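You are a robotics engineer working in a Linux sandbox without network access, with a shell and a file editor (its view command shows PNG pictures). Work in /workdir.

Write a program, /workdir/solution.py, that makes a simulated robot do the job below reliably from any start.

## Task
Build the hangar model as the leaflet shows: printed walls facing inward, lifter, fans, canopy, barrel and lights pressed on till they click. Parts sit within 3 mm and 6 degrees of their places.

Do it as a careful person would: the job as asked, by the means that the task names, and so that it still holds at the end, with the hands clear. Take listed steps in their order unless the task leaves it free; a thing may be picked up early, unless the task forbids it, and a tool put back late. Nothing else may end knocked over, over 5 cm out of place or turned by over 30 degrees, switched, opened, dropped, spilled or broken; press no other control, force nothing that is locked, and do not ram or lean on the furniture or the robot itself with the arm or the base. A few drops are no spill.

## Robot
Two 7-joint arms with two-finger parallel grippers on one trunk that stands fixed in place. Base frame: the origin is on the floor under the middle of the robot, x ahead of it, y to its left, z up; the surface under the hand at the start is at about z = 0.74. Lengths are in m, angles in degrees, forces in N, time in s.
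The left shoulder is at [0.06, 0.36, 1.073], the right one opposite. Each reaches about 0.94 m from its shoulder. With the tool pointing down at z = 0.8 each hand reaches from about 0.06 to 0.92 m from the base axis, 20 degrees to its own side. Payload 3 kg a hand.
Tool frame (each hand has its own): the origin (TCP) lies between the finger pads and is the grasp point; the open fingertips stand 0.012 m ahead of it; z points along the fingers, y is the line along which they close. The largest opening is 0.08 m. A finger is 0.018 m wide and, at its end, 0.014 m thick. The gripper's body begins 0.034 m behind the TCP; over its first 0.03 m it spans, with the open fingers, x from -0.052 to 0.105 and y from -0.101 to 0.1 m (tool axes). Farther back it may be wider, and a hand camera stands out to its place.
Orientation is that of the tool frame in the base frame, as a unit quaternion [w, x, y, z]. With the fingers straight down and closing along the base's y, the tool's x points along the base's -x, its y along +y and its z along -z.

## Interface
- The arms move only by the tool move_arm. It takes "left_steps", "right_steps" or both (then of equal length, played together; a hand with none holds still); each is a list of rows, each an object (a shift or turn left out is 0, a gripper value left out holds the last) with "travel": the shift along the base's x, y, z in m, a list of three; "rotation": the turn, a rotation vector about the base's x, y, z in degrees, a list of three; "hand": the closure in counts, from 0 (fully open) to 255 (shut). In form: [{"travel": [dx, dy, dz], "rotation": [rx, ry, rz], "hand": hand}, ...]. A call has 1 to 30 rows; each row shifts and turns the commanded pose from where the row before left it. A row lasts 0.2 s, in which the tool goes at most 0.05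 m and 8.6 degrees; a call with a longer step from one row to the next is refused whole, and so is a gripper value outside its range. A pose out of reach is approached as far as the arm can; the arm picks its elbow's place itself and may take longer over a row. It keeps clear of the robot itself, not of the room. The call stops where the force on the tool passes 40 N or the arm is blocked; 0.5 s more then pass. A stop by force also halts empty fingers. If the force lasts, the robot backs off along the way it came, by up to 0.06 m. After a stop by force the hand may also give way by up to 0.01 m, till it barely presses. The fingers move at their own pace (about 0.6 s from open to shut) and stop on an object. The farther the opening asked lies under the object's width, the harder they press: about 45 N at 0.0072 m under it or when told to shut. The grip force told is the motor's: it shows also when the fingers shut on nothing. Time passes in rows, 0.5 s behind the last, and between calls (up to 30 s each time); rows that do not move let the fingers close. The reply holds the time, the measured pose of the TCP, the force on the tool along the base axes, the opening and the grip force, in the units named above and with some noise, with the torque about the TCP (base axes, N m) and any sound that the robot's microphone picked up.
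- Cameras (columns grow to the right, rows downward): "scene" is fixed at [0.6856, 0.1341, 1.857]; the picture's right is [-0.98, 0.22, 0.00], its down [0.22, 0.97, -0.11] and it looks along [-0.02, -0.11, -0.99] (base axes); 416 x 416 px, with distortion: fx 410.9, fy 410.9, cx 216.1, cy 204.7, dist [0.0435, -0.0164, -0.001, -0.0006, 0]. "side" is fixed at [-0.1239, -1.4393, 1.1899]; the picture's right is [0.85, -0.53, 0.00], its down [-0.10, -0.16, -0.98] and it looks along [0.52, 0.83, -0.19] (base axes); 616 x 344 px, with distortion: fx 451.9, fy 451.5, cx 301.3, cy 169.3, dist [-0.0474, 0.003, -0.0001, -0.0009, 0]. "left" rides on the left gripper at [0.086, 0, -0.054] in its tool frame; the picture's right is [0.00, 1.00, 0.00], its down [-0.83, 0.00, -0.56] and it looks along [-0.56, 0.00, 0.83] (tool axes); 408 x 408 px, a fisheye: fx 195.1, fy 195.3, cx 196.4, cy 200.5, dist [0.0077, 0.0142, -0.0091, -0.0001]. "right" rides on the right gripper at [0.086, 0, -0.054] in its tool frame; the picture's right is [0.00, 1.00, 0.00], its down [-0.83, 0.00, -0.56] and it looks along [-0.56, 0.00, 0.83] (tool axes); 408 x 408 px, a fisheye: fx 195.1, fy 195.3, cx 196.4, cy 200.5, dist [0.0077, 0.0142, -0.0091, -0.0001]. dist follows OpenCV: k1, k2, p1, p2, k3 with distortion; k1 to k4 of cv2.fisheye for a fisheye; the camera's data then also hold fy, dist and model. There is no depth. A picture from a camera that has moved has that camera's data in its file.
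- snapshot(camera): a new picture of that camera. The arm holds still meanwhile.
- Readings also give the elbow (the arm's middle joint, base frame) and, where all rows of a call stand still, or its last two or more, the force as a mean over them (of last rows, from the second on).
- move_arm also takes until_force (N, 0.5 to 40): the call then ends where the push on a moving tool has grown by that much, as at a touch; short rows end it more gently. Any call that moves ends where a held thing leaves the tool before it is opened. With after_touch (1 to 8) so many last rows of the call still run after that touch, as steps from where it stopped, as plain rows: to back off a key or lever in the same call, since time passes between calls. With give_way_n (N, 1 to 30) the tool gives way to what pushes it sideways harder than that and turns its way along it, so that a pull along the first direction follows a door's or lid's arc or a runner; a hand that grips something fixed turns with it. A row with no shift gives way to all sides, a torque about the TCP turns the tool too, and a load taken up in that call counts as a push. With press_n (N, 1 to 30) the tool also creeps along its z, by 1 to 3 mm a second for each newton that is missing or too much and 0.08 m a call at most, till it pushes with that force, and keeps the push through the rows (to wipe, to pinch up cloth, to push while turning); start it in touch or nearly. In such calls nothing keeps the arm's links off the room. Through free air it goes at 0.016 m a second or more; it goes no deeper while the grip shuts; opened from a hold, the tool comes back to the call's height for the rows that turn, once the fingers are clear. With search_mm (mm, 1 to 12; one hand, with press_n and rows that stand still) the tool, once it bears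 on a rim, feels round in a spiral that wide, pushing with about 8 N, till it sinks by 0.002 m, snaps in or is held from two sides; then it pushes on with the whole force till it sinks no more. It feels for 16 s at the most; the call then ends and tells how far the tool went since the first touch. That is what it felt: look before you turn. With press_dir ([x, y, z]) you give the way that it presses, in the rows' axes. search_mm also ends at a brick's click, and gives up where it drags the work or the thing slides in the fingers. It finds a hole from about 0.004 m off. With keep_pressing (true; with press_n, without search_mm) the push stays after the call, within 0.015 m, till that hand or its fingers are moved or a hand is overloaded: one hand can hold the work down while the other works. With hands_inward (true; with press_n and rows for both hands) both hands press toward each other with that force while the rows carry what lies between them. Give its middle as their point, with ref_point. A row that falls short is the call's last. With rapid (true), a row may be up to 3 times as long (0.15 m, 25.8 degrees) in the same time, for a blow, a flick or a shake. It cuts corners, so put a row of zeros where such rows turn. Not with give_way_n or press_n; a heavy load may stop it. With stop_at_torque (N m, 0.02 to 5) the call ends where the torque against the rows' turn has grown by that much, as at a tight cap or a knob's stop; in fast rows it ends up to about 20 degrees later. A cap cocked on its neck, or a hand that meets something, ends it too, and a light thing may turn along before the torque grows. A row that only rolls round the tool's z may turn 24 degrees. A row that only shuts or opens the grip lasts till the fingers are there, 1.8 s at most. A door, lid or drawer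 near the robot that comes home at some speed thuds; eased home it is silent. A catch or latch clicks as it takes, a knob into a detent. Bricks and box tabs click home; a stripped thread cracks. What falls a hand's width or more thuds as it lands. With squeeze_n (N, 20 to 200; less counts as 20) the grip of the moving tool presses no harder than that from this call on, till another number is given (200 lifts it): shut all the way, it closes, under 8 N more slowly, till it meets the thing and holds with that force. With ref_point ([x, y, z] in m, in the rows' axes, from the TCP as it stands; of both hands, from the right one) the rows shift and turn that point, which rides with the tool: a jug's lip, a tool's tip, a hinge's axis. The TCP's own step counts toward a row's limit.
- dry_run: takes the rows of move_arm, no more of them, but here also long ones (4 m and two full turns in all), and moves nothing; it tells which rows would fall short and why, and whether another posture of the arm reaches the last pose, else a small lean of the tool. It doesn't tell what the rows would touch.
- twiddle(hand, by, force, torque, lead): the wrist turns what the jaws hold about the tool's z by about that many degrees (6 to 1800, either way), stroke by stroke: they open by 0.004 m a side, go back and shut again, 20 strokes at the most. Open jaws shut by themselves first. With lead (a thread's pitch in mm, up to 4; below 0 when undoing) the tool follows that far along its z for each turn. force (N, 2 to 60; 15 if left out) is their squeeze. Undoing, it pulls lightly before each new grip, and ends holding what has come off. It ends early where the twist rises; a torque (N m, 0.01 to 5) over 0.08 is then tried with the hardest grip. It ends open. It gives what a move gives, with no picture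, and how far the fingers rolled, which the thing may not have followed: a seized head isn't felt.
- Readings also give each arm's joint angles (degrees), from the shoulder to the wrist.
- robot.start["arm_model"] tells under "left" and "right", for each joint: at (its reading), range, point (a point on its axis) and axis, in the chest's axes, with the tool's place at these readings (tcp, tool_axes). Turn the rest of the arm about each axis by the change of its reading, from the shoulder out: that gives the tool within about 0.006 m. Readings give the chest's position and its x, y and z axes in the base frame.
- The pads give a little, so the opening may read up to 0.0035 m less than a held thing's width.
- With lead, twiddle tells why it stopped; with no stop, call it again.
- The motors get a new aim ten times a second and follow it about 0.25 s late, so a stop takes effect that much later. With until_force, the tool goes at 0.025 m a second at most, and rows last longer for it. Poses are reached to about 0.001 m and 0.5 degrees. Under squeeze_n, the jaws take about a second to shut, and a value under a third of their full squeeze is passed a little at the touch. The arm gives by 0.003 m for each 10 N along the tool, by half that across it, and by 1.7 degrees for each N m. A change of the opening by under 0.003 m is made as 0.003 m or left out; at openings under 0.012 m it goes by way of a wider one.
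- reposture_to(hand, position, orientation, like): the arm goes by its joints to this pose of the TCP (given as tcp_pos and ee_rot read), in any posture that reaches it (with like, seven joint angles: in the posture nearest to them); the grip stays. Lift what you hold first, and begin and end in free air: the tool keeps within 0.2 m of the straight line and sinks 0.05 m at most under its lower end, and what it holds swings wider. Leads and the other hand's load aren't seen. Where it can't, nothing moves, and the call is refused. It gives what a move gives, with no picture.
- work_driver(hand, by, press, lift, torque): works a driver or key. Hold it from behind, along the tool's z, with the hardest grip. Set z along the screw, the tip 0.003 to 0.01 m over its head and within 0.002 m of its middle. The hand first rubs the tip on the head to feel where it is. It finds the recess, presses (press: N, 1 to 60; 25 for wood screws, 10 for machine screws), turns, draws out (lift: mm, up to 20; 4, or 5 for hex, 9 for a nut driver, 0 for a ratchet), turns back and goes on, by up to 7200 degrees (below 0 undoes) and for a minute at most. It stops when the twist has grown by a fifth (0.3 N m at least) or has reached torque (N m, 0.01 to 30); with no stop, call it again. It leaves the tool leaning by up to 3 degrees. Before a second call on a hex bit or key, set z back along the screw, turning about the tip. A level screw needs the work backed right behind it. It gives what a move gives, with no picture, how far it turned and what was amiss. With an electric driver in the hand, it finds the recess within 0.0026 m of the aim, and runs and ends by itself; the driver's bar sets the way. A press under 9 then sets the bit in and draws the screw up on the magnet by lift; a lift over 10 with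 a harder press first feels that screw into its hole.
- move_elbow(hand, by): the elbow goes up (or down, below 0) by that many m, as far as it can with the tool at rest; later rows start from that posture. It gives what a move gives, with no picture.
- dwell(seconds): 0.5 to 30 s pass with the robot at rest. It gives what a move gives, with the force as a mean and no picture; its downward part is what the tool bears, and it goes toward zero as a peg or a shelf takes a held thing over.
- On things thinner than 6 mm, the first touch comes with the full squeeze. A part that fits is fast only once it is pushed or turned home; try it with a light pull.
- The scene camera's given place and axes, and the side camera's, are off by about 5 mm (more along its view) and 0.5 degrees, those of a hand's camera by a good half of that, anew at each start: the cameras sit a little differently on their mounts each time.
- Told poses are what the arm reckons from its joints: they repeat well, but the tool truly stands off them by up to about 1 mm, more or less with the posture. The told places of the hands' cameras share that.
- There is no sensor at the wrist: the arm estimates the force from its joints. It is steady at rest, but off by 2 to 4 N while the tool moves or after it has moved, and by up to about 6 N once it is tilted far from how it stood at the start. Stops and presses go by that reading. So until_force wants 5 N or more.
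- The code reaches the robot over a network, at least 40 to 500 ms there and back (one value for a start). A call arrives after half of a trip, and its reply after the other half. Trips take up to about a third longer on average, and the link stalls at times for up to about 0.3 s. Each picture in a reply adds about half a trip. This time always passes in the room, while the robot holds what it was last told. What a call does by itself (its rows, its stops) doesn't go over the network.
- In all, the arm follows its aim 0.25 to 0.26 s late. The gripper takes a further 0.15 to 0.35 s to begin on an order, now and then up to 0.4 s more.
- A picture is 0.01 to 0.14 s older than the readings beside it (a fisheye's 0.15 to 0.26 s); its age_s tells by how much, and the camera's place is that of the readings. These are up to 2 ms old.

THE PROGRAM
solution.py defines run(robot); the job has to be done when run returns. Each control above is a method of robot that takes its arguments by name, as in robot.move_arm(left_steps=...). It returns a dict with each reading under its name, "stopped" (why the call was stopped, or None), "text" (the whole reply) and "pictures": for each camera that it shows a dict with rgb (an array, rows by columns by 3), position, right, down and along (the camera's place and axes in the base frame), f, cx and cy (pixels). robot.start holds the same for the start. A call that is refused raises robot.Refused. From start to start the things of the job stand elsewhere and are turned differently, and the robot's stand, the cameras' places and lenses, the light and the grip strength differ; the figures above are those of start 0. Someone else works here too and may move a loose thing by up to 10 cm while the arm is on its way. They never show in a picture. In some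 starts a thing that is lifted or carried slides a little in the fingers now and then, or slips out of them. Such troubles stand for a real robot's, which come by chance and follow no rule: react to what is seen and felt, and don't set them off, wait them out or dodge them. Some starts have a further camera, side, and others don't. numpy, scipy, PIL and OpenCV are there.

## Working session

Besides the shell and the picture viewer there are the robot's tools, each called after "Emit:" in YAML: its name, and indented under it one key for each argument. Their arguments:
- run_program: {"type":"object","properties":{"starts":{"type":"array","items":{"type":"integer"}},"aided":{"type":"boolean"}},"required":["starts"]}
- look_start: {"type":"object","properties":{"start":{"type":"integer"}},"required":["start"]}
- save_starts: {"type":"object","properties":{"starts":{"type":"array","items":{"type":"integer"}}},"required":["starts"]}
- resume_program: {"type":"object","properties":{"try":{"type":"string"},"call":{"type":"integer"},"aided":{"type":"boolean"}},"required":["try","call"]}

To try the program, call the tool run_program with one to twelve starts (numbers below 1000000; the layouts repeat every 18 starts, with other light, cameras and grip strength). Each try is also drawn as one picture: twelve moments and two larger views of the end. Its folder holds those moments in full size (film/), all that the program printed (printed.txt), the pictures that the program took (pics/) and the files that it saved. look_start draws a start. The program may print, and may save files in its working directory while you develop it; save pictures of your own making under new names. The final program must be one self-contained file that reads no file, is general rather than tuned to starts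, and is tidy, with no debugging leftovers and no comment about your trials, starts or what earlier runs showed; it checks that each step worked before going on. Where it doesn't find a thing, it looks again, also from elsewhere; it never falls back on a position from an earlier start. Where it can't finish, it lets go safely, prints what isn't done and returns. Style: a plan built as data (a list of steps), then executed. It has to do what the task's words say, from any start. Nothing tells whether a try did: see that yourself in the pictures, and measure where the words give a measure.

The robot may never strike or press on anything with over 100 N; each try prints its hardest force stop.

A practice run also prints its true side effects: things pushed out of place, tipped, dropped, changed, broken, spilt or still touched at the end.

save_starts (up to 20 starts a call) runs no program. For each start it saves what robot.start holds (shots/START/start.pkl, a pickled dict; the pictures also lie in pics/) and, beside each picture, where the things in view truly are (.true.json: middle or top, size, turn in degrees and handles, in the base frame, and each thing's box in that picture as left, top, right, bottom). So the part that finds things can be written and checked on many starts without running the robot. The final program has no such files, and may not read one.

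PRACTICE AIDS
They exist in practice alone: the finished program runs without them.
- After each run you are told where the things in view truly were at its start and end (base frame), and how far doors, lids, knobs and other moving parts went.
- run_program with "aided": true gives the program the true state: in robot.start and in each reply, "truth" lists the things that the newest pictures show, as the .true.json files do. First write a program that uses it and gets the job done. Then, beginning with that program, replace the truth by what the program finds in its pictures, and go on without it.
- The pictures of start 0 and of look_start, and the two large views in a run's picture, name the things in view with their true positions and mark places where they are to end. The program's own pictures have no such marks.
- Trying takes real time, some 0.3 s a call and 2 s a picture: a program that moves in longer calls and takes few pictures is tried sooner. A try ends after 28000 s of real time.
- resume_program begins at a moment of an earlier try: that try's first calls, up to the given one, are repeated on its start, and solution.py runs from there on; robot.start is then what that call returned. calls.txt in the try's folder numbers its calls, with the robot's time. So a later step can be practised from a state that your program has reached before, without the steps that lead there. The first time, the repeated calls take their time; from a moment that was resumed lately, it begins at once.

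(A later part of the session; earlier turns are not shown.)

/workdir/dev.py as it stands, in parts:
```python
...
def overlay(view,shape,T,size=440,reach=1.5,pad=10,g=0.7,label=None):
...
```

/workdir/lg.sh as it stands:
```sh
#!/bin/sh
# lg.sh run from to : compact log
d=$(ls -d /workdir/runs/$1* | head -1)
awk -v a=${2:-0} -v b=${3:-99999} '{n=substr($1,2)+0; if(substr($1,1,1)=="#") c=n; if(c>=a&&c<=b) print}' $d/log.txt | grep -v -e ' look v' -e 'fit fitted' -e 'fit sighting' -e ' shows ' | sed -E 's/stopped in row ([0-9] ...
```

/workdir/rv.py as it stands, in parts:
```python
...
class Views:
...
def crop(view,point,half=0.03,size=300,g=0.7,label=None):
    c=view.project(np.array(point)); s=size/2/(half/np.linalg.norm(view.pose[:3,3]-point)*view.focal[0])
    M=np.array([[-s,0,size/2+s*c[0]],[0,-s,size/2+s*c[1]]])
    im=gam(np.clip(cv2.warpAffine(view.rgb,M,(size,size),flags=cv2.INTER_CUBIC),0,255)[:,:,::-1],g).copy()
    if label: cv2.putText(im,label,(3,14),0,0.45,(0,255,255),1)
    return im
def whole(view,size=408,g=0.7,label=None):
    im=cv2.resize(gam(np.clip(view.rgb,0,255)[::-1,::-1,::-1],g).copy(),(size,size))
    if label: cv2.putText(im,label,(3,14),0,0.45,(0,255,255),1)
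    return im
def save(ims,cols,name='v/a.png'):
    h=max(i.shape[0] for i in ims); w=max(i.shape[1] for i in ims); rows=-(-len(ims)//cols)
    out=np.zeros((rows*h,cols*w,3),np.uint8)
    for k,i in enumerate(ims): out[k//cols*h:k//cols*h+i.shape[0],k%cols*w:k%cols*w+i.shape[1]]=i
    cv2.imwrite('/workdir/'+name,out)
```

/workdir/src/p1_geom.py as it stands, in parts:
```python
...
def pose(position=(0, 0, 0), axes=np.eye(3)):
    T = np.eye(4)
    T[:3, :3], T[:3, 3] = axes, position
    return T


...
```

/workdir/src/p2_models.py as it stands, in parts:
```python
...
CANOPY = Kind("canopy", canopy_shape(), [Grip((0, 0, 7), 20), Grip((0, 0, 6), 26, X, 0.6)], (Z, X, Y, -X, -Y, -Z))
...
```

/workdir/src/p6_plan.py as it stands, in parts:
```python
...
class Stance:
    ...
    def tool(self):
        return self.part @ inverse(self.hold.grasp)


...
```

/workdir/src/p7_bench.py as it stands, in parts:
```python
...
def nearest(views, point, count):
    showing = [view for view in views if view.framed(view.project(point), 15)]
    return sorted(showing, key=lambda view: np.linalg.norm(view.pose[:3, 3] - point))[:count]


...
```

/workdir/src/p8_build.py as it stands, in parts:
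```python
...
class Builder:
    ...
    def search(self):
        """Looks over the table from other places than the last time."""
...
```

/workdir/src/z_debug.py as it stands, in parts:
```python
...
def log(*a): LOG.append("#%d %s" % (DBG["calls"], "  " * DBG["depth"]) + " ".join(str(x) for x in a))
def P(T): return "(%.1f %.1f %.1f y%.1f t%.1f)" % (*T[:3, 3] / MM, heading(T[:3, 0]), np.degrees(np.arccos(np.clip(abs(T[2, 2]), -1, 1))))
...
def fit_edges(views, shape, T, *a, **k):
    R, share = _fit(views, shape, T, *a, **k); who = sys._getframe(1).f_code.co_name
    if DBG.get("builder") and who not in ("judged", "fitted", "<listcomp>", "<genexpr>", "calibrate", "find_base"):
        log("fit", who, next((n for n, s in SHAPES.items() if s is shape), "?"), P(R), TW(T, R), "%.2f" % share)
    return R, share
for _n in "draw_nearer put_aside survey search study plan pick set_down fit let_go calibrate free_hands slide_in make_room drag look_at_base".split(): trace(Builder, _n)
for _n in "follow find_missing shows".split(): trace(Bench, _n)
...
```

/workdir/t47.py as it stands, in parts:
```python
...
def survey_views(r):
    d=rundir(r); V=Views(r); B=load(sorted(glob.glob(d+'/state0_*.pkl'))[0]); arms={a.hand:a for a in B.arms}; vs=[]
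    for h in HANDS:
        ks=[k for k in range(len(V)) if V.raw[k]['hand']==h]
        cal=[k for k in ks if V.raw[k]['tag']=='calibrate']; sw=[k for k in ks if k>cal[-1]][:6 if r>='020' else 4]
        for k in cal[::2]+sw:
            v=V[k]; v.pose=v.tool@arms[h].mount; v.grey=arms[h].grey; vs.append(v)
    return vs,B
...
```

```bash
cd /workdir; ./lg.sh 022_start59 60 104 150 | grep -v "= True\|repo"
```

```text
#60 follow barrel(802.9 -339.6 750.0 y-126.1 t0.0) [v23 v24 v25]
#60 plan barrel(803.1 -339.4 750.0 y113.9 t0.0) (783.0 60.4 765.9 y-90.0 t0.1) next_transfer
#62 = T4.2 right(803.1 -339.4 771.5 y-171.1 t0.0) c0.7 op38 > right(476.6 -18.9 762.0 y-135.0 t0.0) c0.6 op38 False 1.5s
#62 pick barrel(803.1 -339.4 750.0 y113.9 t0.0) right(803.1 -339.4 771.5 y-171.1 t0.0) c0.7 op38
#63 . r 4 [0. 0. 0.] hand=135 -> [ 893.9 -336. 848.1] F [1.3, -2.6, 2.2] op37.4 
#64 . r 11 [-91.49 -2.27 -36.42] -> [ 802.3 -339.1 811.5] F [0.4, -2.4, 0.0] op37.4 
#65 fit resting_pose barrel (803.0 -339.6 749.9 y8.4 t0.1) [-0.13 -0.24 -0.04 | 0.01 -0.02 -0.49] 0.81
#65 fit resting_pose barrel (803.0 -339.6 749.9 y8.3 t0.1) [-2.11 0.07 -0.04 | 0.01 -0.02 -0.59] 0.81
#65 fit resting_pose barrel (803.0 -339.6 749.9 y8.2 t0.1) [1.85 -0.55 -0.04 | 0.01 -0.02 -0.62] 0.82
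#65 fit resting_pose barrel (803.0 -339.6 749.9 y8.2 t0.1) [-0.44 -2.21 -0.04 | 0.01 -0.02 -0.63] 0.82
#65 fit resting_pose barrel (803.0 -339.6 749.9 y8.3 t0.1) [0.18 1.73 -0.04 | 0.01 -0.02 -0.53] 0.82
#66 . r 17 [ 0.67 -0.52 -37.09] uf=11 -> [ 803.5 -339.3 774.2] F [-0.4, -1.2, 1.2] op37.4 
#67 . r 4 [-0.53 -0.32 -2.79] -> [ 802.8 -339.6 770.9] F [0.4, -2.0, 0.8] op37.4 
#68 fit resting_pose barrel (803.3 -339.6 749.8 y8.1 t0.1) [0.28 -0.02 -0.11 | 0.02 -0.06 -0.71] 0.76
#68 fit resting_pose barrel (803.3 -339.6 749.8 y8.0 t0.1) [-1.70 0.29 -0.10 | 0.02 -0.06 -0.83] 0.76
#68 fit resting_pose barrel (803.2 -339.6 749.8 y7.9 t0.1) [2.24 -0.33 -0.10 | 0.02 -0.06 -0.95] 0.77
#68 fit resting_pose barrel (803.3 -339.6 749.8 y7.8 t0.1) [-0.02 -2.00 -0.12 | 0.02 -0.06 -1.08] 0.76
#68 fit resting_pose barrel (803.3 -339.6 749.8 y8.7 t0.1) [0.59 1.95 -0.11 | 0.02 -0.06 -0.15] 0.76
#69 . r 4 [0. 0. 0.] hand=255 -> [ 802.9 -339.7 770.9] F [0.0, -1.9, 1.5] op21.8 
#70 . r 6 [ 0. 0. 25.] -> [ 803. -339.6 796.3] F [-1.2, -2.5, 1.5] op21.8 
#70 set_down right(476.6 -18.9 762.0 y-135.0 t0.0) c0.6 op38
#71 . r 25 [-326.94 321.02 -14.98] -> [475.1 -19.5 781.4] F [0.0, -2.4, 0.6] op21.8 
#72 load v28 [0.06 -0.16 0.18 | 0.01 0.88 0.00] True
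#73 . r 14 [ 0. 0. -20.98] uf=6 -> [475. -19.1 760.6] F [1.3, -1.4, 1.5] op21.5 
#73 let_go right 0.0375
#74 . r 4 [0. 0. 0.] hand=135 -> [474.9 -19.1 760.3] F [0.7, -1.4, -0.2] op37.4 
#75 . r 7 [ 0. 0. 48.] -> [474.6 -19.4 808.1] F [0.6, -3.1, 0.8] op37.4 
#75 free_hands
#76 . r 20 [ 44.07 -340.69 324.59] -> [ 518.8 -360.1 1132.9] F [-1.7, 0.1, -0.5] op37.4 
#77 study barrel(475.4 -18.4 739.7 y44.8 t0.9)
#78 . r 4 [0. 0. 0.] hand=0 -> [ 520.5 -359.7 1133.2] F [-0.3, -2.2, 0.5] op79.6 
#79 . r 28 [ 30.88 298.84 -318.36] -> [550.5 -61.7 814.8] F [-0.2, -3.9, 1.0] op79.6 
#81 . r 13 [-103.04 125.24 0. ] -> [447.5 63.2 815.2] F [-1.6, -3.7, 1.3] op79.6 
#83 . r 11 [ 89.8 -31.13 0. ] -> [537. 31.4 815.6] F [-2.6, -2.6, 0.5] op79.6 
#84 follow barrel(475.4 -18.4 739.7 y44.8 t0.9) [v29 v30 v31]
#84 plan barrel(475.2 -18.6 740.0 y-13.5 t0.0) (783.0 60.4 765.9 y-90.0 t0.1) next_transfer
#85 . r 20 [ -17.64 -392.95 318.36] -> [ 518.6 -361.6 1133.1] F [-0.2, -1.8, -0.1] op79.6 
#88 = T2.4 left(475.2 -18.6 761.5 y136.5 t0.0) c0.5 op38 > left(783.0 60.3 787.4 y90.0 t0.1) c1.8 op38 True 0.4s
#88 pick barrel(475.2 -18.6 740.0 y-13.5 t0.0) left(475.2 -18.6 761.5 y136.5 t0.0) c0.5 op38
#89 . l 4 [0. 0. 0.] hand=135 -> [ 520.1 360.2 1133.1] F [0.3, -0.1, -0.2] op37.4 
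#90 . l 29 [ -44.9 -378.76 -331.71] -> [475.8 -17.8 801.5] F [0.9, 1.4, 0.7] op37.4 
#91 fit resting_pose barrel (477.1 -20.0 740.0 y-41.0 t0.0) [2.31 0.35 -0.00 | -0.00 0.00 2.54] 0.07
#91 fit resting_pose barrel (477.1 -20.0 740.0 y-41.5 t0.0) [0.86 -1.03 -0.00 | -0.00 0.00 2.04] 0.07
#91 fit resting_pose barrel (473.2 -17.0 740.0 y-45.2 t0.0) [-1.12 1.23 -0.00 | 0.00 -0.00 -1.61] 0.05
#91 fit resting_pose barrel (474.9 -16.0 740.0 y-38.8 t0.0) [-0.65 0.28 -0.00 | -0.00 0.00 4.75] 0.06
#91 fit resting_pose barrel (477.1 -20.0 740.0 y-42.5 t0.0) [0.96 1.75 -0.00 | -0.00 0.00 1.06] 0.07
#91 TROUBLE the barrel isn't where it was
#91 free_hands
#92 . l 21 [ 44.9 378.76 331.71] -> [ 520.8 361.9 1132.6] F [0.6, 1.1, -0.4] op37.4 
#93 look_at_base
#94 . l 21 [ 243.86 -397.31 -173.43] -> [764. -37.1 958.8] F [1.0, 0.1, 0.3] op37.4 
#95 study barrel(475.2 -18.6 740.0 y-13.5 t0.0)
#96 . r 4 [0. 0. 0.] hand=0 -> [ 520.6 -360. 1133.1] F [0.0, -2.6, -0.3] op79.6 
#97 . l 21 [-243.86 397.31 173.43] -> [ 520.1 360.1 1133. ] F [1.0, 0.3, 0.3] op37.4 
#99 . r 28 [ 30.76 298.77 -318.06] -> [550.4 -62.3 815.1] F [1.0, -2.6, -0.5] op79.6 
#101 . r 13 [-103.05 125.24 0. ] -> [447.1 63.1 815.6] F [-0.1, -1.6, 1.3] op79.6 
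#103 . r 11 [ 89.8 -31.13 0. ] -> [537.2 31.5 815.9] F [-0.5, -1.8, 2.1] op79.6 
#104 follow barrel(475.2 -18.6 740.0 y-13.5 t0.0) [v34 v35 v36]
#104 = False 2.4s
#104 TROUBLE the barrel isn't where it was
#104 free_hands
```

```bash
cd /workdir; sed -i 's/who not in ("judged",/who not in ("judged", "refits", "resting_pose",/' src/z_debug.py; sed -i 's/"draw_nearer put_aside/"resting_pose twist_of press_home draw_nearer put_aside/' src/z_debug.py; cat > /tmp/x.py <<'EOF'
exec(open('t28.py').read().split("if __name__=='__main__':\n for")[0])
V=Views('022_start59'); vs=[V[k] for k in range(len(V)-30,len(V))]; p=np.array([.333,-.42,.75])
save([crop(v,p,.12,300,label=str(v.pose[:3,3].round(2))) for v in nearest(vs,p,3)],3)
EOF
python3 /tmp/x.py; grep "STEP" runs/022_start56/log.txt | sed -n 5,6p; n=$(grep "fit canopy(" runs/022_start56/log.txt | head -1 | sed 's/#\([0-9]*\).*/\1/'); ./lg.sh 022_start56 $((n-3)) $((n+32)) 150 | grep -v "resting_pose\|repo"
```

```text
#262 STEP 4 canopy(31.5, -24, 20) clock 633
#336 STEP 5 base(0, 0, 0) clock 782
#278 . r 4 [-0.23 -0.59 -3.52] -> [ 552.5 -410.6 764.9] F [1.2, -0.1, 0.4] op41.8 
#279 = True 0.1s
#280 . r 4 [0. 0. 0.] hand=255 -> [ 552.5 -410.6 764.9] F [1.1, -0.3, 0.5] op25.3 
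#281 . r 6 [ 0. 0. 25.] -> [ 552. -410.5 789.5] F [2.1, -1.4, -2.2] op25.3 
#281 fit canopy(31.5, -24, 20) right(639.5 -71.3 800.7 y180.0 t0.0) c0.6 op42
#282 . r 22 [ 87.76 338.6 40.73] -> [639.8 -71.4 830.2] F [0.8, -0.8, -0.3] op25.3 
#283 load v78 [0.02 -0.03 0.08 | -0.01 0.22 0.00] True
#283 fit sight_base base (663.4 -39.5 766.2 y-89.9 t0.1) [-0.38 -0.11 -0.08 | 0.01 0.07 0.13] 0.72
#284 . r 9 [ -0.07 0.25 -14.2 ] uf=11 -> [640.1 -71.6 815.8] F [0.8, -0.9, 0.1] op25.3 
#285 load v79 [0.01 -0.01 0.01 | 0.00 0.17 -0.00] True
#285 fit sight_base base (663.7 -39.8 766.2 y-90.0 t0.1) [0.31 0.34 0.07 | -0.05 0.01 -0.11] 0.74
#285 slide_in right (639.7 -71.3 786.2 y-90.0 t0.1) 0.008 True
#286 . r 7 [-0.71 0.24 -5.49] uf=11 -> [639.3 -71.3 810.7] F [0.9, -1.3, 0.7] op25.3 
#287 . r 19 [ 0. 0. -18.39] uf=8 -> [639. -70.7 806.2] F [1.1, -2.2, 0.3] op25.3 STOP10 force
#288 . r 6 [0. 0. 0.] press_n=14  give_way_n=2 -> [638.9 -70.8 805.9] F [0.3, -2.4, 13.3] op25.3 
#289 . r 6 [0. 0. 0.] press_n=3  give_way_n=2 -> [638.8 -70.8 806. ] F [2.6, -0.4, 2.7] op25.3 
#290 . r 6 [0. 0. 0.] press_n=21  give_way_n=2 -> [638.8 -70.8 805.8] F [-0.4, -3.1, 20.7] op25.3 
#291 . r 6 [0. 0. 0.] press_n=3  give_way_n=2 -> [638.9 -70.8 805.9] F [2.4, -2.2, 2.9] op25.3 
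#292 . r 6 [0. 0. 0.] press_n=28  give_way_n=2 -> [638.8 -70.8 805.7] F [-1.1, -4.0, 27.8] op25.3 
#293 . r 6 [0. 0. 0.] press_n=3  give_way_n=2 -> [638.8 -70.9 805.8] F [2.4, -1.7, 3.6] op25.3 
#294 load v80 [0.02 0.04 0.06 | 0.00 -0.04 -0.00] True
#294 = True 1.0s
#294 let_go right 0.042
#295 . r 4 [0. 0. 0.] hand=121 -> [637.8 -71.2 803.9] F [2.1, -0.5, 1.8] op42.5 
#296 . r 7 [ 0. 0. 48.] -> [638.2 -71.3 851.6] F [1.1, -2.3, -1.6] op42.5 
#297 fit sight_base base (663.7 -39.8 766.1 y-90.0 t0.0) [0.03 -0.05 -0.11 | 0.02 -0.10 -0.00] 0.71
#298 . r 4 [0. 0. 0.] hand=255 -> [638.2 -71.3 851.5] F [1.1, -2.2, -1.5] op0.0 
#299 . r 10 [ 0.87 2.62 -17.16] -> [638.5 -69.1 834. ] F [1.8, -1.7, -0.5] op0.0 
#300 . r 4 [ 1.17 0.82 -4.36] uf=11 -> [639.7 -68.4 830.2] F [0.2, -2.2, 1.1] op0.0 
#301 . r 19 [ 0. 0. -27.] uf=8 -> [639.6 -67.9 817.4] F [0.5, -0.2, 0.0] op0.0 STOP14 force
#302 . r 6 [0. 0. 0.] press_n=30  give_way_n=2 -> [639.6 -68.1 817. ] F [-1.7, -1.9, 29.5] op0.0 
#303 . r 6 [0. 0. 0.] press_n=3  give_way_n=2 -> [638.2 -68.4 817.1] F [3.6, -0.6, 3.6] op0.0 
#304 . r 7 [ 0. 0. 40.] -> [637.3 -68.9 855.8] F [0.5, -0.8, -2.2] op0.0 
#305 fit sight_base base (663.3 -39.7 766.3 y-90.1 t0.0) [-0.11 -0.33 0.22 | -0.01 0.03 -0.03] 0.68
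#306 . r 4 [0. 0. 0.] hand=255 -> [637.3 -68.9 855.7] F [0.6, -0.8, -2.1] op0.0 
#307 . r 8 [ 1.13 -8.77 -20.26] -> [638.3 -78.1 835.5] F [2.8, -1.7, 0.8] op0.0 
#308 . r 4 [ 1.03 0.93 -5.66] uf=11 -> [639.5 -76.7 829.7] F [3.1, -3.1, 0.2] op0.0 
#309 . r 19 [ 0. 0. -27.] uf=8 -> [640.1 -76.8 817.1] F [0.6, -0.1, 1.6] op0.0 STOP12 force
#310 . r 6 [0. 0. 0.] press_n=30  give_way_n=2 -> [639.9 -77. 816.6] F [-0.3, -1.1, 26.9] op0.0 
#311 . r 6 [0. 0. 0.] press_n=3  give_way_n=2 -> [638.5 -78. 816.7] F [1.4, -1.5, 2.4] op0.0 
#312 . r 7 [ 0. 0. 40.] -> [637.7 -78.1 854.9] F [0.9, -2.0, -1.6] op0.0 
#313 fit sight_base base (663.5 -39.7 766.3 y-90.0 t0.0) [0.02 0.18 -0.01 | 0.00 -0.03 0.07] 0.68
```

View /workdir/v/a.png

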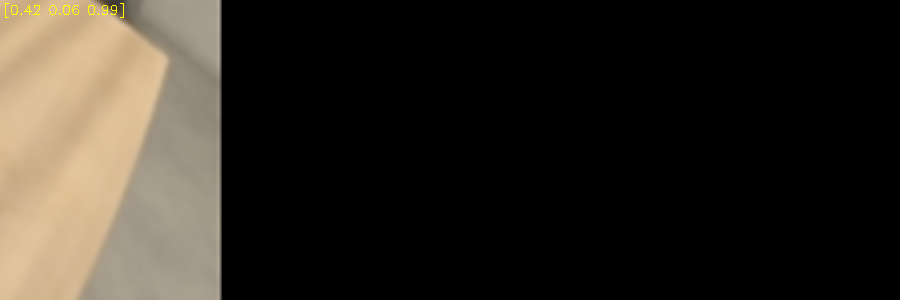

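```bash
cd /workdir; cat > /tmp/x.py <<'EOF'
exec(open('t47.py').read().split("if __name__=='__main__':\n  ims")[0])
V=Views('022_start59'); print([(V.raw[k]['hand'][0],*(V.raw[k]['pose'][:2,3]*100).round().astype(int).tolist()) for k in range(len(V)-30,len(V))])
vs,B=survey_views('020_start44'); p=np.array([.233,-.42,.75])
ims=[whole(v,400) for v in nearest(vs,p,2)]
V=Views('022_start56')
for k in (79,80):
    v=V[k]; ims.append(overlay(v,CANOPY.shape,v.tool@v.held[1],400,pad=25))
    print([ (t['name'][:6],t['centre'],t['yaw'],t['tilt']) for t in v.truth if t['name'][:4] in ('cock','lift','hang')], P(v.tool@v.held[1]))
v=V[81]; ims.append(crop(v,np.array([.639,-.071,.79]),.035,400)); print([ (t['name'][:6],t['centre'],t['yaw'],t['tilt']) for t in v.truth if t['name'][:4] in ('cock','lift','hang')])
save(ims,3)
EOF
python3 /tmp/x.py; grep -h "fit canopy(" runs/02[02]*/log.txt runs/018*/log.txt | cut -c1-110
```

```text
[('r', 73, -26), ('r', 71, -9), ('l', 68, 1), ('l', 51, 13), ('l', 66, 18), ('l', 78, 22), ('l', 80, 40), ('l', 66, 40), ('l', 51, 37), ('r', 51, -11), ('r', 66, -16), ('r', 78, -20), ('r', 80, -38), ('r', 66, -38), ('r', 51, -35), ('l', 68, 1), ('l', 42, 6), ('l', 42, 30), ('l', 59, 47), ('l', 76, 47), ('l', 80, 32), ('l', 73, 28), ('l', 71, 11), ('r', 42, -4), ('r', 42, -28), ('r', 59, -45), ('r', 76, -45), ('r', 80, -30), ('r', 73, -26), ('r', 71, -9)]
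[('lifter', [0.639, -0.067, 0.779], -90.0, 0), ('cockpi', [0.64, -0.071, 0.808], -90.0, 0), ('lift f', [0.598, -0.05, 0.778], -36.0, 0), ('lift f', [0.68, -0.05, 0.778], -64.0, 0), ('hangar', [0.663, -0.04, 0.802], -90.0, 0)] (640.4 -71.5 801.7 y-89.8 t0.1)
[('lifter', [0.639, -0.067, 0.779], -90.0, 0), ('cockpi', [0.639, -0.071, 0.798], -90.0, 0), ('lift f', [0.598, -0.05, 0.777], -36.0, 0), ('lift f', [0.68, -0.05, 0.778], -64.0, 0), ('hangar', [0.663, -0.04, 0.802], -90.0, 0)] (639.2 -70.8 791.7 y-90.2 t0.5)
[('lifter', [0.639, -0.067, 0.779], -90.0, 0), ('cockpi', [0.639, -0.071, 0.798], -90.0, 0), ('lift f', [0.598, -0.05, 0.778], -36.0, 0), ('lift f', [0.68, -0.05, 0.778], -64.0, 0), ('hangar', [0.663, -0.04, 0.802], -90.0, 0)]
#317 fit canopy(31.5, -24, 20) right(639.3 -120.9 804.4 y-179.9 t0.1) c0.6 op42
#324 fit canopy(31.5, -24, 20) right(688.9 -72.7 801.4 y-90.0 t10.1) c1.0 op36
#273 fit canopy(31.5, -24, 20) right(639.3 -72.8 801.9 y-90.0 t10.0) c1.0 op36
#298 fit canopy(31.5, -24, 20) left(639.3 -21.5 805.1 y90.1 t0.1) c1.2 op36
#341 fit canopy(31.5, -24, 20) right(639.5 -123.0 799.6 y-179.7 t0.2) c0.6 op42
#268 fit canopy(31.5, -24, 20) right(739.0 -23.3 802.7 y-89.9 t10.0) c1.1 op36
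#299 fit canopy(31.5, -24, 20) right(738.7 -22.4 803.9 y179.8 t0.2) c1.1 op42
#290 fit canopy(31.5, -24, 20) right(639.2 -72.9 801.3 y-90.1 t10.0) c1.0 op36
#245 fit canopy(31.5, -24, 20) right(689.3 28.9 805.2 y-89.8 t0.1) c1.2 op36
#314 fit canopy(31.5, -24, 20) right(639.7 -121.0 804.9 y0.1 t0.0) c1.3 op42
#281 fit canopy(31.5, -24, 20) right(639.5 -71.3 800.7 y180.0 t0.0) c0.6 op42
#237 fit canopy(31.5, -24, 20) right(689.5 29.1 805.4 y-89.9 t0.1) c1.2 op36
#274 fit canopy(31.5, -24, 20) right(639.3 -122.7 801.6 y-90.0 t10.0) c1.0 op36
#522 fit canopy(31.5, -24, 20) right(689.0 28.8 805.8 y-90.2 t0.1) c1.2 op36
#259 fit canopy(31.5, -24, 20) right(639.3 -71.6 800.2 y-179.9 t0.1) c1.6 op42
```

View /workdir/v/a.png

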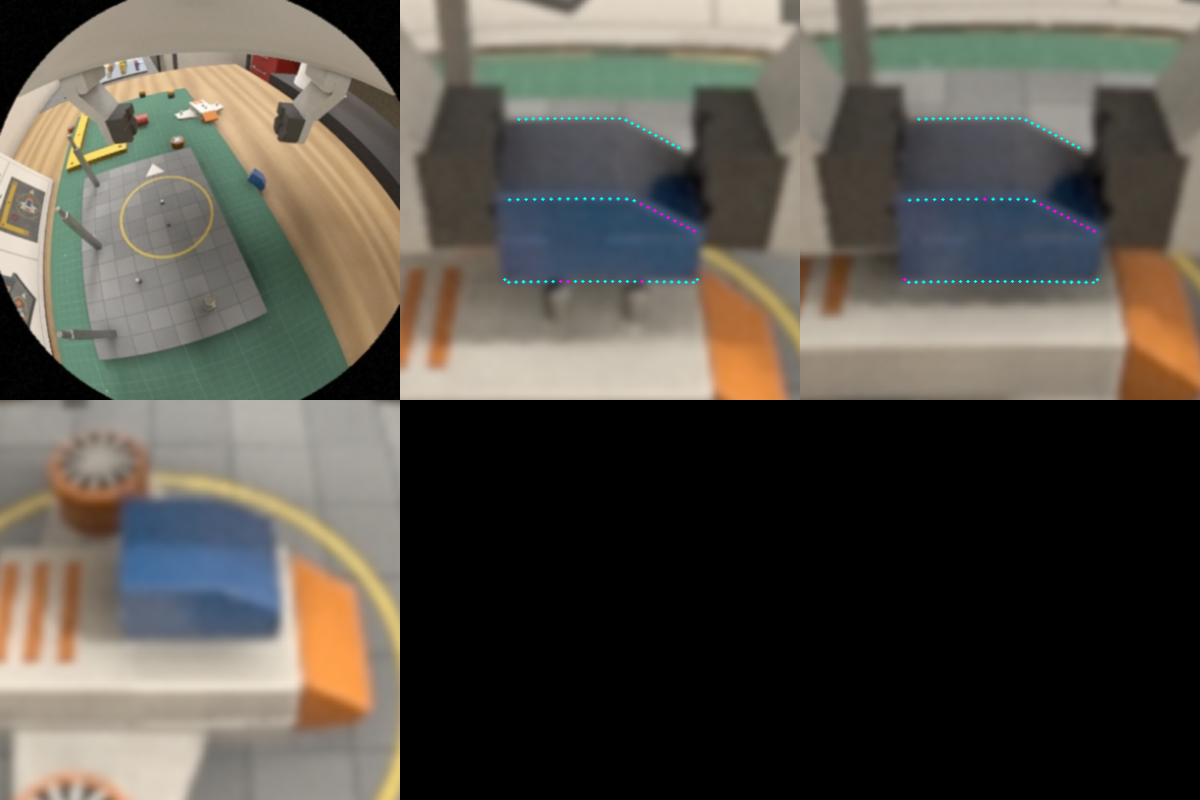

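```bash
cd /workdir; cat > t49.py <<'EOF'
# depth short at first contact / after presses
import re,glob,sys,collections
R=collections.defaultdict(list)
for pat in sys.argv[1:]:
 for f in sorted(glob.glob('runs/'+pat+'/log.txt')):
  kind=None; st=None; z=None
  for l in open(f):
    m=re.search(r' fit ([a-z ]+)\(',l)
    if m: kind=m[1]
    if 'set_down' in l: kind=None
    if 'slide_in' in l and kind: st=[]; seat=None; sp=[float(x) for x in re.search(r'\((\S+) (\S+)',l).groups()]
    m=re.search(r'move \d+ \[\s*(\S+)\s+(\S+)\s+(\S+?)\s*\](.*)-> \[\s*(\S+)\s+(\S+)\s+(\S+?)\s*\]',l)
    if m:
        if st is not None:
            if 'until_force=8' in m[4] and seat is None: seat=z+float(m[3])+8; st.append('%.1f'%(float(m[7])-seat)); dr=(float(m[5])-x,float(m[6])-y)
            elif seat and 'press_n=3 ' in m[4]: last='>%.1f'%(float(m[7])-seat); st[1:2]=[last] if len(st)>1 and st[1][0]=='>' else [last]+st[1:2]
            if 'snap' in l or 'click' in l: st.append('*'+(re.search(r'press_n=(\d+)',l) or [0,''])[1])
        x,y,z=map(float,m.groups()[4:])
    if st is not None and re.search(r'^#\d+ {3,5}= (True|False)',l):
        if st: R[kind].append(''.join(st)+('' if 'True' in l else 'MISS')+('' if '*' in ''.join(st) or 'True' in l and kind[-4:] in ('llar','wall','rail') else '(%s %.1f,%.1f)'%(f[5:8]+f[14:-8],*dr)))
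        st=None
for k,v in R.items(): print(k,':',' '.join(v))
EOF
python3 t49.py '018*' '02[02]*'
```

```text
barrel : 5.0>-0.7*21 5.9>-0.5*28 5.4>-0.0*21 5.2>-0.2*21 6.2>0.0*28 5.9>-0.4*21 5.2>-0.6*28 5.6>-0.6*28 5.5>-0.5*21 4.7>-0.6*21 4.8>-0.6*21 6.7>0.7*21 5.4>-0.4*21 5.6>-0.2*21 6.0>0.2*14 4.7>-0.9*21
lifter : 5.3>0.2*28 4.5>-0.4*28 5.4>0.4(01826 -0.2,0.1) 4.6>-0.3*28 5.1>-0.3*21 4.2>-0.4*28 4.7>-0.0*3 4.9>0.0*28 5.0>-0.3*28 5.1>-0.4*28 5.5>5.2(02251 0.1,0.4) 5.0>-0.3*28 4.7>-0.1*28 4.5>-0.5*28 5.0>0.3(02260 -0.1,-0.2) 4.7>-0.1*28
fan : 8.9MISS(01819 0.5,0.2) 9.2MISS(01819 0.1,0.1) 9.3MISS(01819 0.4,-0.1) 8.8MISS(01819 -0.3,0.3) 9.5MISS(01819 0.4,-0.1) 9.1MISS(01819 -0.1,0.0) 9.1MISS(01819 0.0,0.1) 9.2MISS(01819 -0.7,-0.2) 4.3>0.1*14 9.4MISS(01824 -0.3,0.0) 9.5MISS(01824 -0.2,0.1) 9.3MISS(01824 0.0,0.3) 9.7MISS(01824 -0.2,0.1) 9.5MISS(01824 -0.1,-0.2) 9.3MISS(01824 -0.3,0.0) 9.3MISS(01824 -0.1,0.1) 9.3MISS(01824 -0.1,-0.2) 9.2MISS(01824 -0.3,0.2) 9.3MISS(01824 -0.2,0.0) 8.9MISS(01824 0.0,-0.1) 9.7MISS(01824 -0.3,0.0) 9.4MISS(01824 -0.1,0.0) 9.1MISS(01824 -0.3,-0.1) 9.3MISS(01824 -0.1,0.1) 9.4MISS(01824 -0.3,0.0) 9.1MISS(01824 -0.3,-0.1) 9.2MISS(01824 -0.1,0.1) 9.3MISS(01824 -0.5,0.0) 8.8MISS(01824 -0.3,0.1) 8.8MISS(01824 -0.6,-0.2) 9.2MISS(01824 -0.3,0.3) 8.8MISS(01824 -0.3,0.0) 9.2MISS(01824 -0.1,0.1) 6.1>0.4*21 0.4* 0.6* 5.4>0.9*14 0.1* 6.0>0.2*21 5.6>-0.1*21 4.6>0.4*14 5.1>-0.7*21 6.2>0.2*21 3.8>-0.7*14 4.5>0.2*14 5.3>0.0*21 0.6* 4.8>0.5*14 5.8>-0.1*21 4.1>0.1*14 4.7>-0.5*21 5.1>0.1*14 5.4>-0.4*14 4.3>0.0*14 0.3* 4.5>-0.1*14 3.6>0.1*14 4.5>0.0*14 5.7>-0.4*21 4.0>-0.1*14 5.1>-0.2*14
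canopy : 5.4>0.5*28 5.8>4.8(01829 0.1,0.2) 5.1>4.5(02032 0.2,-0.1) 5.3>-0.0*28 5.3>0.0*28 5.1>4.9(02044 -0.1,-0.5) 5.3>5.1(02046 -0.3,-0.1) 5.4>4.9(02049 0.1,0.3) 5.7>5.3(02251 0.1,0.2) 5.1>2.7(02254 0.3,0.4) 6.6>1.4*21 5.9>5.5(02256 -0.3,0.6) 5.9>5.4(02260 0.1,0.3) 5.8>5.1(02264 0.3,0.2)
pillar : 4.6>4.6 1.5 0.5 1.2 1.9 1.6 0.7 1.5 1.5 2.1 1.0 1.6 1.8 1.6 1.3 1.7 1.7 1.4 1.2 1.1 1.4 2.0 1.4 1.1 1.6 2.1 1.6 1.0 1.5 2.0 1.0 1.5 1.7 1.8 1.3 1.1 1.2 1.7 1.1 1.6 2.0 2.2 0.6 1.5 1.4 2.1 1.5 1.4 1.9 2.1 1.4 1.1 1.4 4.5>4.4 1.1 1.8
window wall : 2.1 1.3 1.0 1.8 1.6 0.9 1.7 1.0 1.0 1.9 1.6 1.1 2.3 0.6
pipe wall : 0.8 1.0 1.1 0.8 0.8 1.4 5.8>6.2 1.3 1.4 1.2 1.3 1.5
door wall : 0.3 0.4 68.9MISS(02039 0.7,0.6) 69.5MISS(02039 0.7,0.6) 70.4MISS(02039 0.4,-0.3) 0.9 0.8 0.8 0.8 4.3>4.0 1.0 1.1 69.8MISS(02255 0.5,-0.4) 69.9MISS(02255 0.2,-0.1) 0.7 0.4 1.5
rail : 0.3 0.8 0.6 0.5 0.5 0.6 0.7 0.9 0.1 0.4 0.5 0.8
light : 6.4>0.3*21 6.8>1.0*21 6.6>1.5*21 6.2>0.4*21 6.4>1.0*3 6.1>0.5*21 6.7>0.1*28 6.8>-0.0*28 6.5>0.3*21 7.1>0.7*21 6.6>0.9*21 6.7>0.5*21 7.0>0.6*21 5.7>-0.4*21 6.4>-0.1*28 6.9>0.8*21 5.3>0.4*14 6.4>0.4*21 6.8>0.2*21 5.5>-0.1*21 6.6>0.1*28 9.2MISS(02260 0.0,-0.6) 7.2>0.5*28
None : 13.7MISS(02255 0.9,-0.5)
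```

```bash
cd /workdir; for r in 018_start29 020_start32 020_start44 020_start46 020_start49 022_start51 022_start54 022_start56 022_start60 022_start64; do echo -n "$r: "; awk '/STEP 1 /||/STEP 4 /{p=1; printf "|"} /STEP 2 /||/STEP 5 /{p=0} p&&/press_n=30/' runs/$r/log.txt | sed -E 's/#.*-> \[ *[-0-9.]+ +[-0-9.]+ +([0-9.]+) *\] F \[[^,]*, [^,]*, ([^]]*)\] op[0-9.]* */\1 F\2 /' | cut -c1-24 | tr '\n' ';'; echo; done; grep -h "press_n=28" runs/022_start5[15]/log.txt | cut -c1-190 | head -5; sed -n '288,293p' runs/022_start56/calls.txt
```

```text
018_start29: ||816.4 F28.6 ;812.3 F3.3 snap stopped ;
020_start32: ||816.5 F28.9 ;816.1 F28.4 ;811.9 F-1.2 snap stopped;
020_start44: ||811.9 F27.9 snap ;
020_start46: ||816.1 F27.6 ;815.7 F28.8 ;811.5 F28.7 snap ;
020_start49: ||816.1 F29.2 ;811.5 F28.1 snap ;
022_start51: |798. F19.7 snap ;|816.4 F29.7 ;811.7 F27.2 snap ;
022_start54: ||811.7 F28.5 snap ;
022_start56: ||817. F29.5 ;816.6 F26.9 ;816.4 F29.2 ;816.1 F28.7 ;
022_start60: |798. F26.8 snap ;|816.2 F29.9 ;811.9 F27.7 snap ;
022_start64: ||816.4 F29.7 ;816.2 F27.7 ;812.3 F0.7 snap stopped ;
#166     . r move 6 [0. 0. 0.] press_n=28 press_dir=[0, 0, -1] give_way_n=2 -> [638.8 -75.1 791.1] F [-2.0, -0.7, 25.3] op31.2   
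#302     . r move 6 [0. 0. 0.] press_n=28 press_dir=[0, 0, -1] give_way_n=2 -> [639.  -73.1 806.1] F [-1.9, 0.1, 27.2] op19.4   
#226     . r move 6 [0. 0. 0.] press_n=28 press_dir=[0, 0, -1] give_way_n=2 -> [ 639.4 -125.6  786.3] F [0.6, -0.6, 1.7] op31.2  snap stopped in row 4 (right hand): the force on the tool pas
288 693.0 s move_arm
289 694.9 s move_arm
290 696.8 s move_arm
291 698.7 s move_arm
292 700.6 s move_arm
293 702.6 s move_arm
```

```bash
cd /workdir; ls; wc -l src/*.py solution.py
```

```text
build.sh
cam.py
cmp28.py
d13.sh
data.py
dev.py
e1.py
ed.py
lg.sh
mont.py
pfit.py
pics
rect.py
runs
rv.py
shots
solution.py
src
start0
t1.py
t10.py
t11.py
t12.py
t13.py
t14.py
t15.py
t16.py
t17.py
t18.py
t19.py
t2.py
t20.py
t21.py
t22.py
t23.py
t24.py
t25.py
t26.py
t27.py
t28.py
t29.py
t3.py
t30.py
t31.py
t32.py
t33.py
t34.py
t35.py
t36.py
t37.py
t38.py
t39.py
t4.py
t40.py
t41.py
t42.py
t43.py
t44.py
t45.py
t46.py
t47.py
t48.py
t49.py
t5.py
t6.py
t7.py
t8.py
t9.py
tt.py
undef.py
v
x_press.py
xlib.py
   238 src/p1_geom.py
   183 src/p2_models.py
   224 src/p3_vision.py
   332 src/p4_find.py
   219 src/p5_arm.py
   287 src/p6_plan.py
   180 src/p7_bench.py
   546 src/p8_build.py
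   119 src/z_debug.py
  2329 solution.py
  4657 total
```

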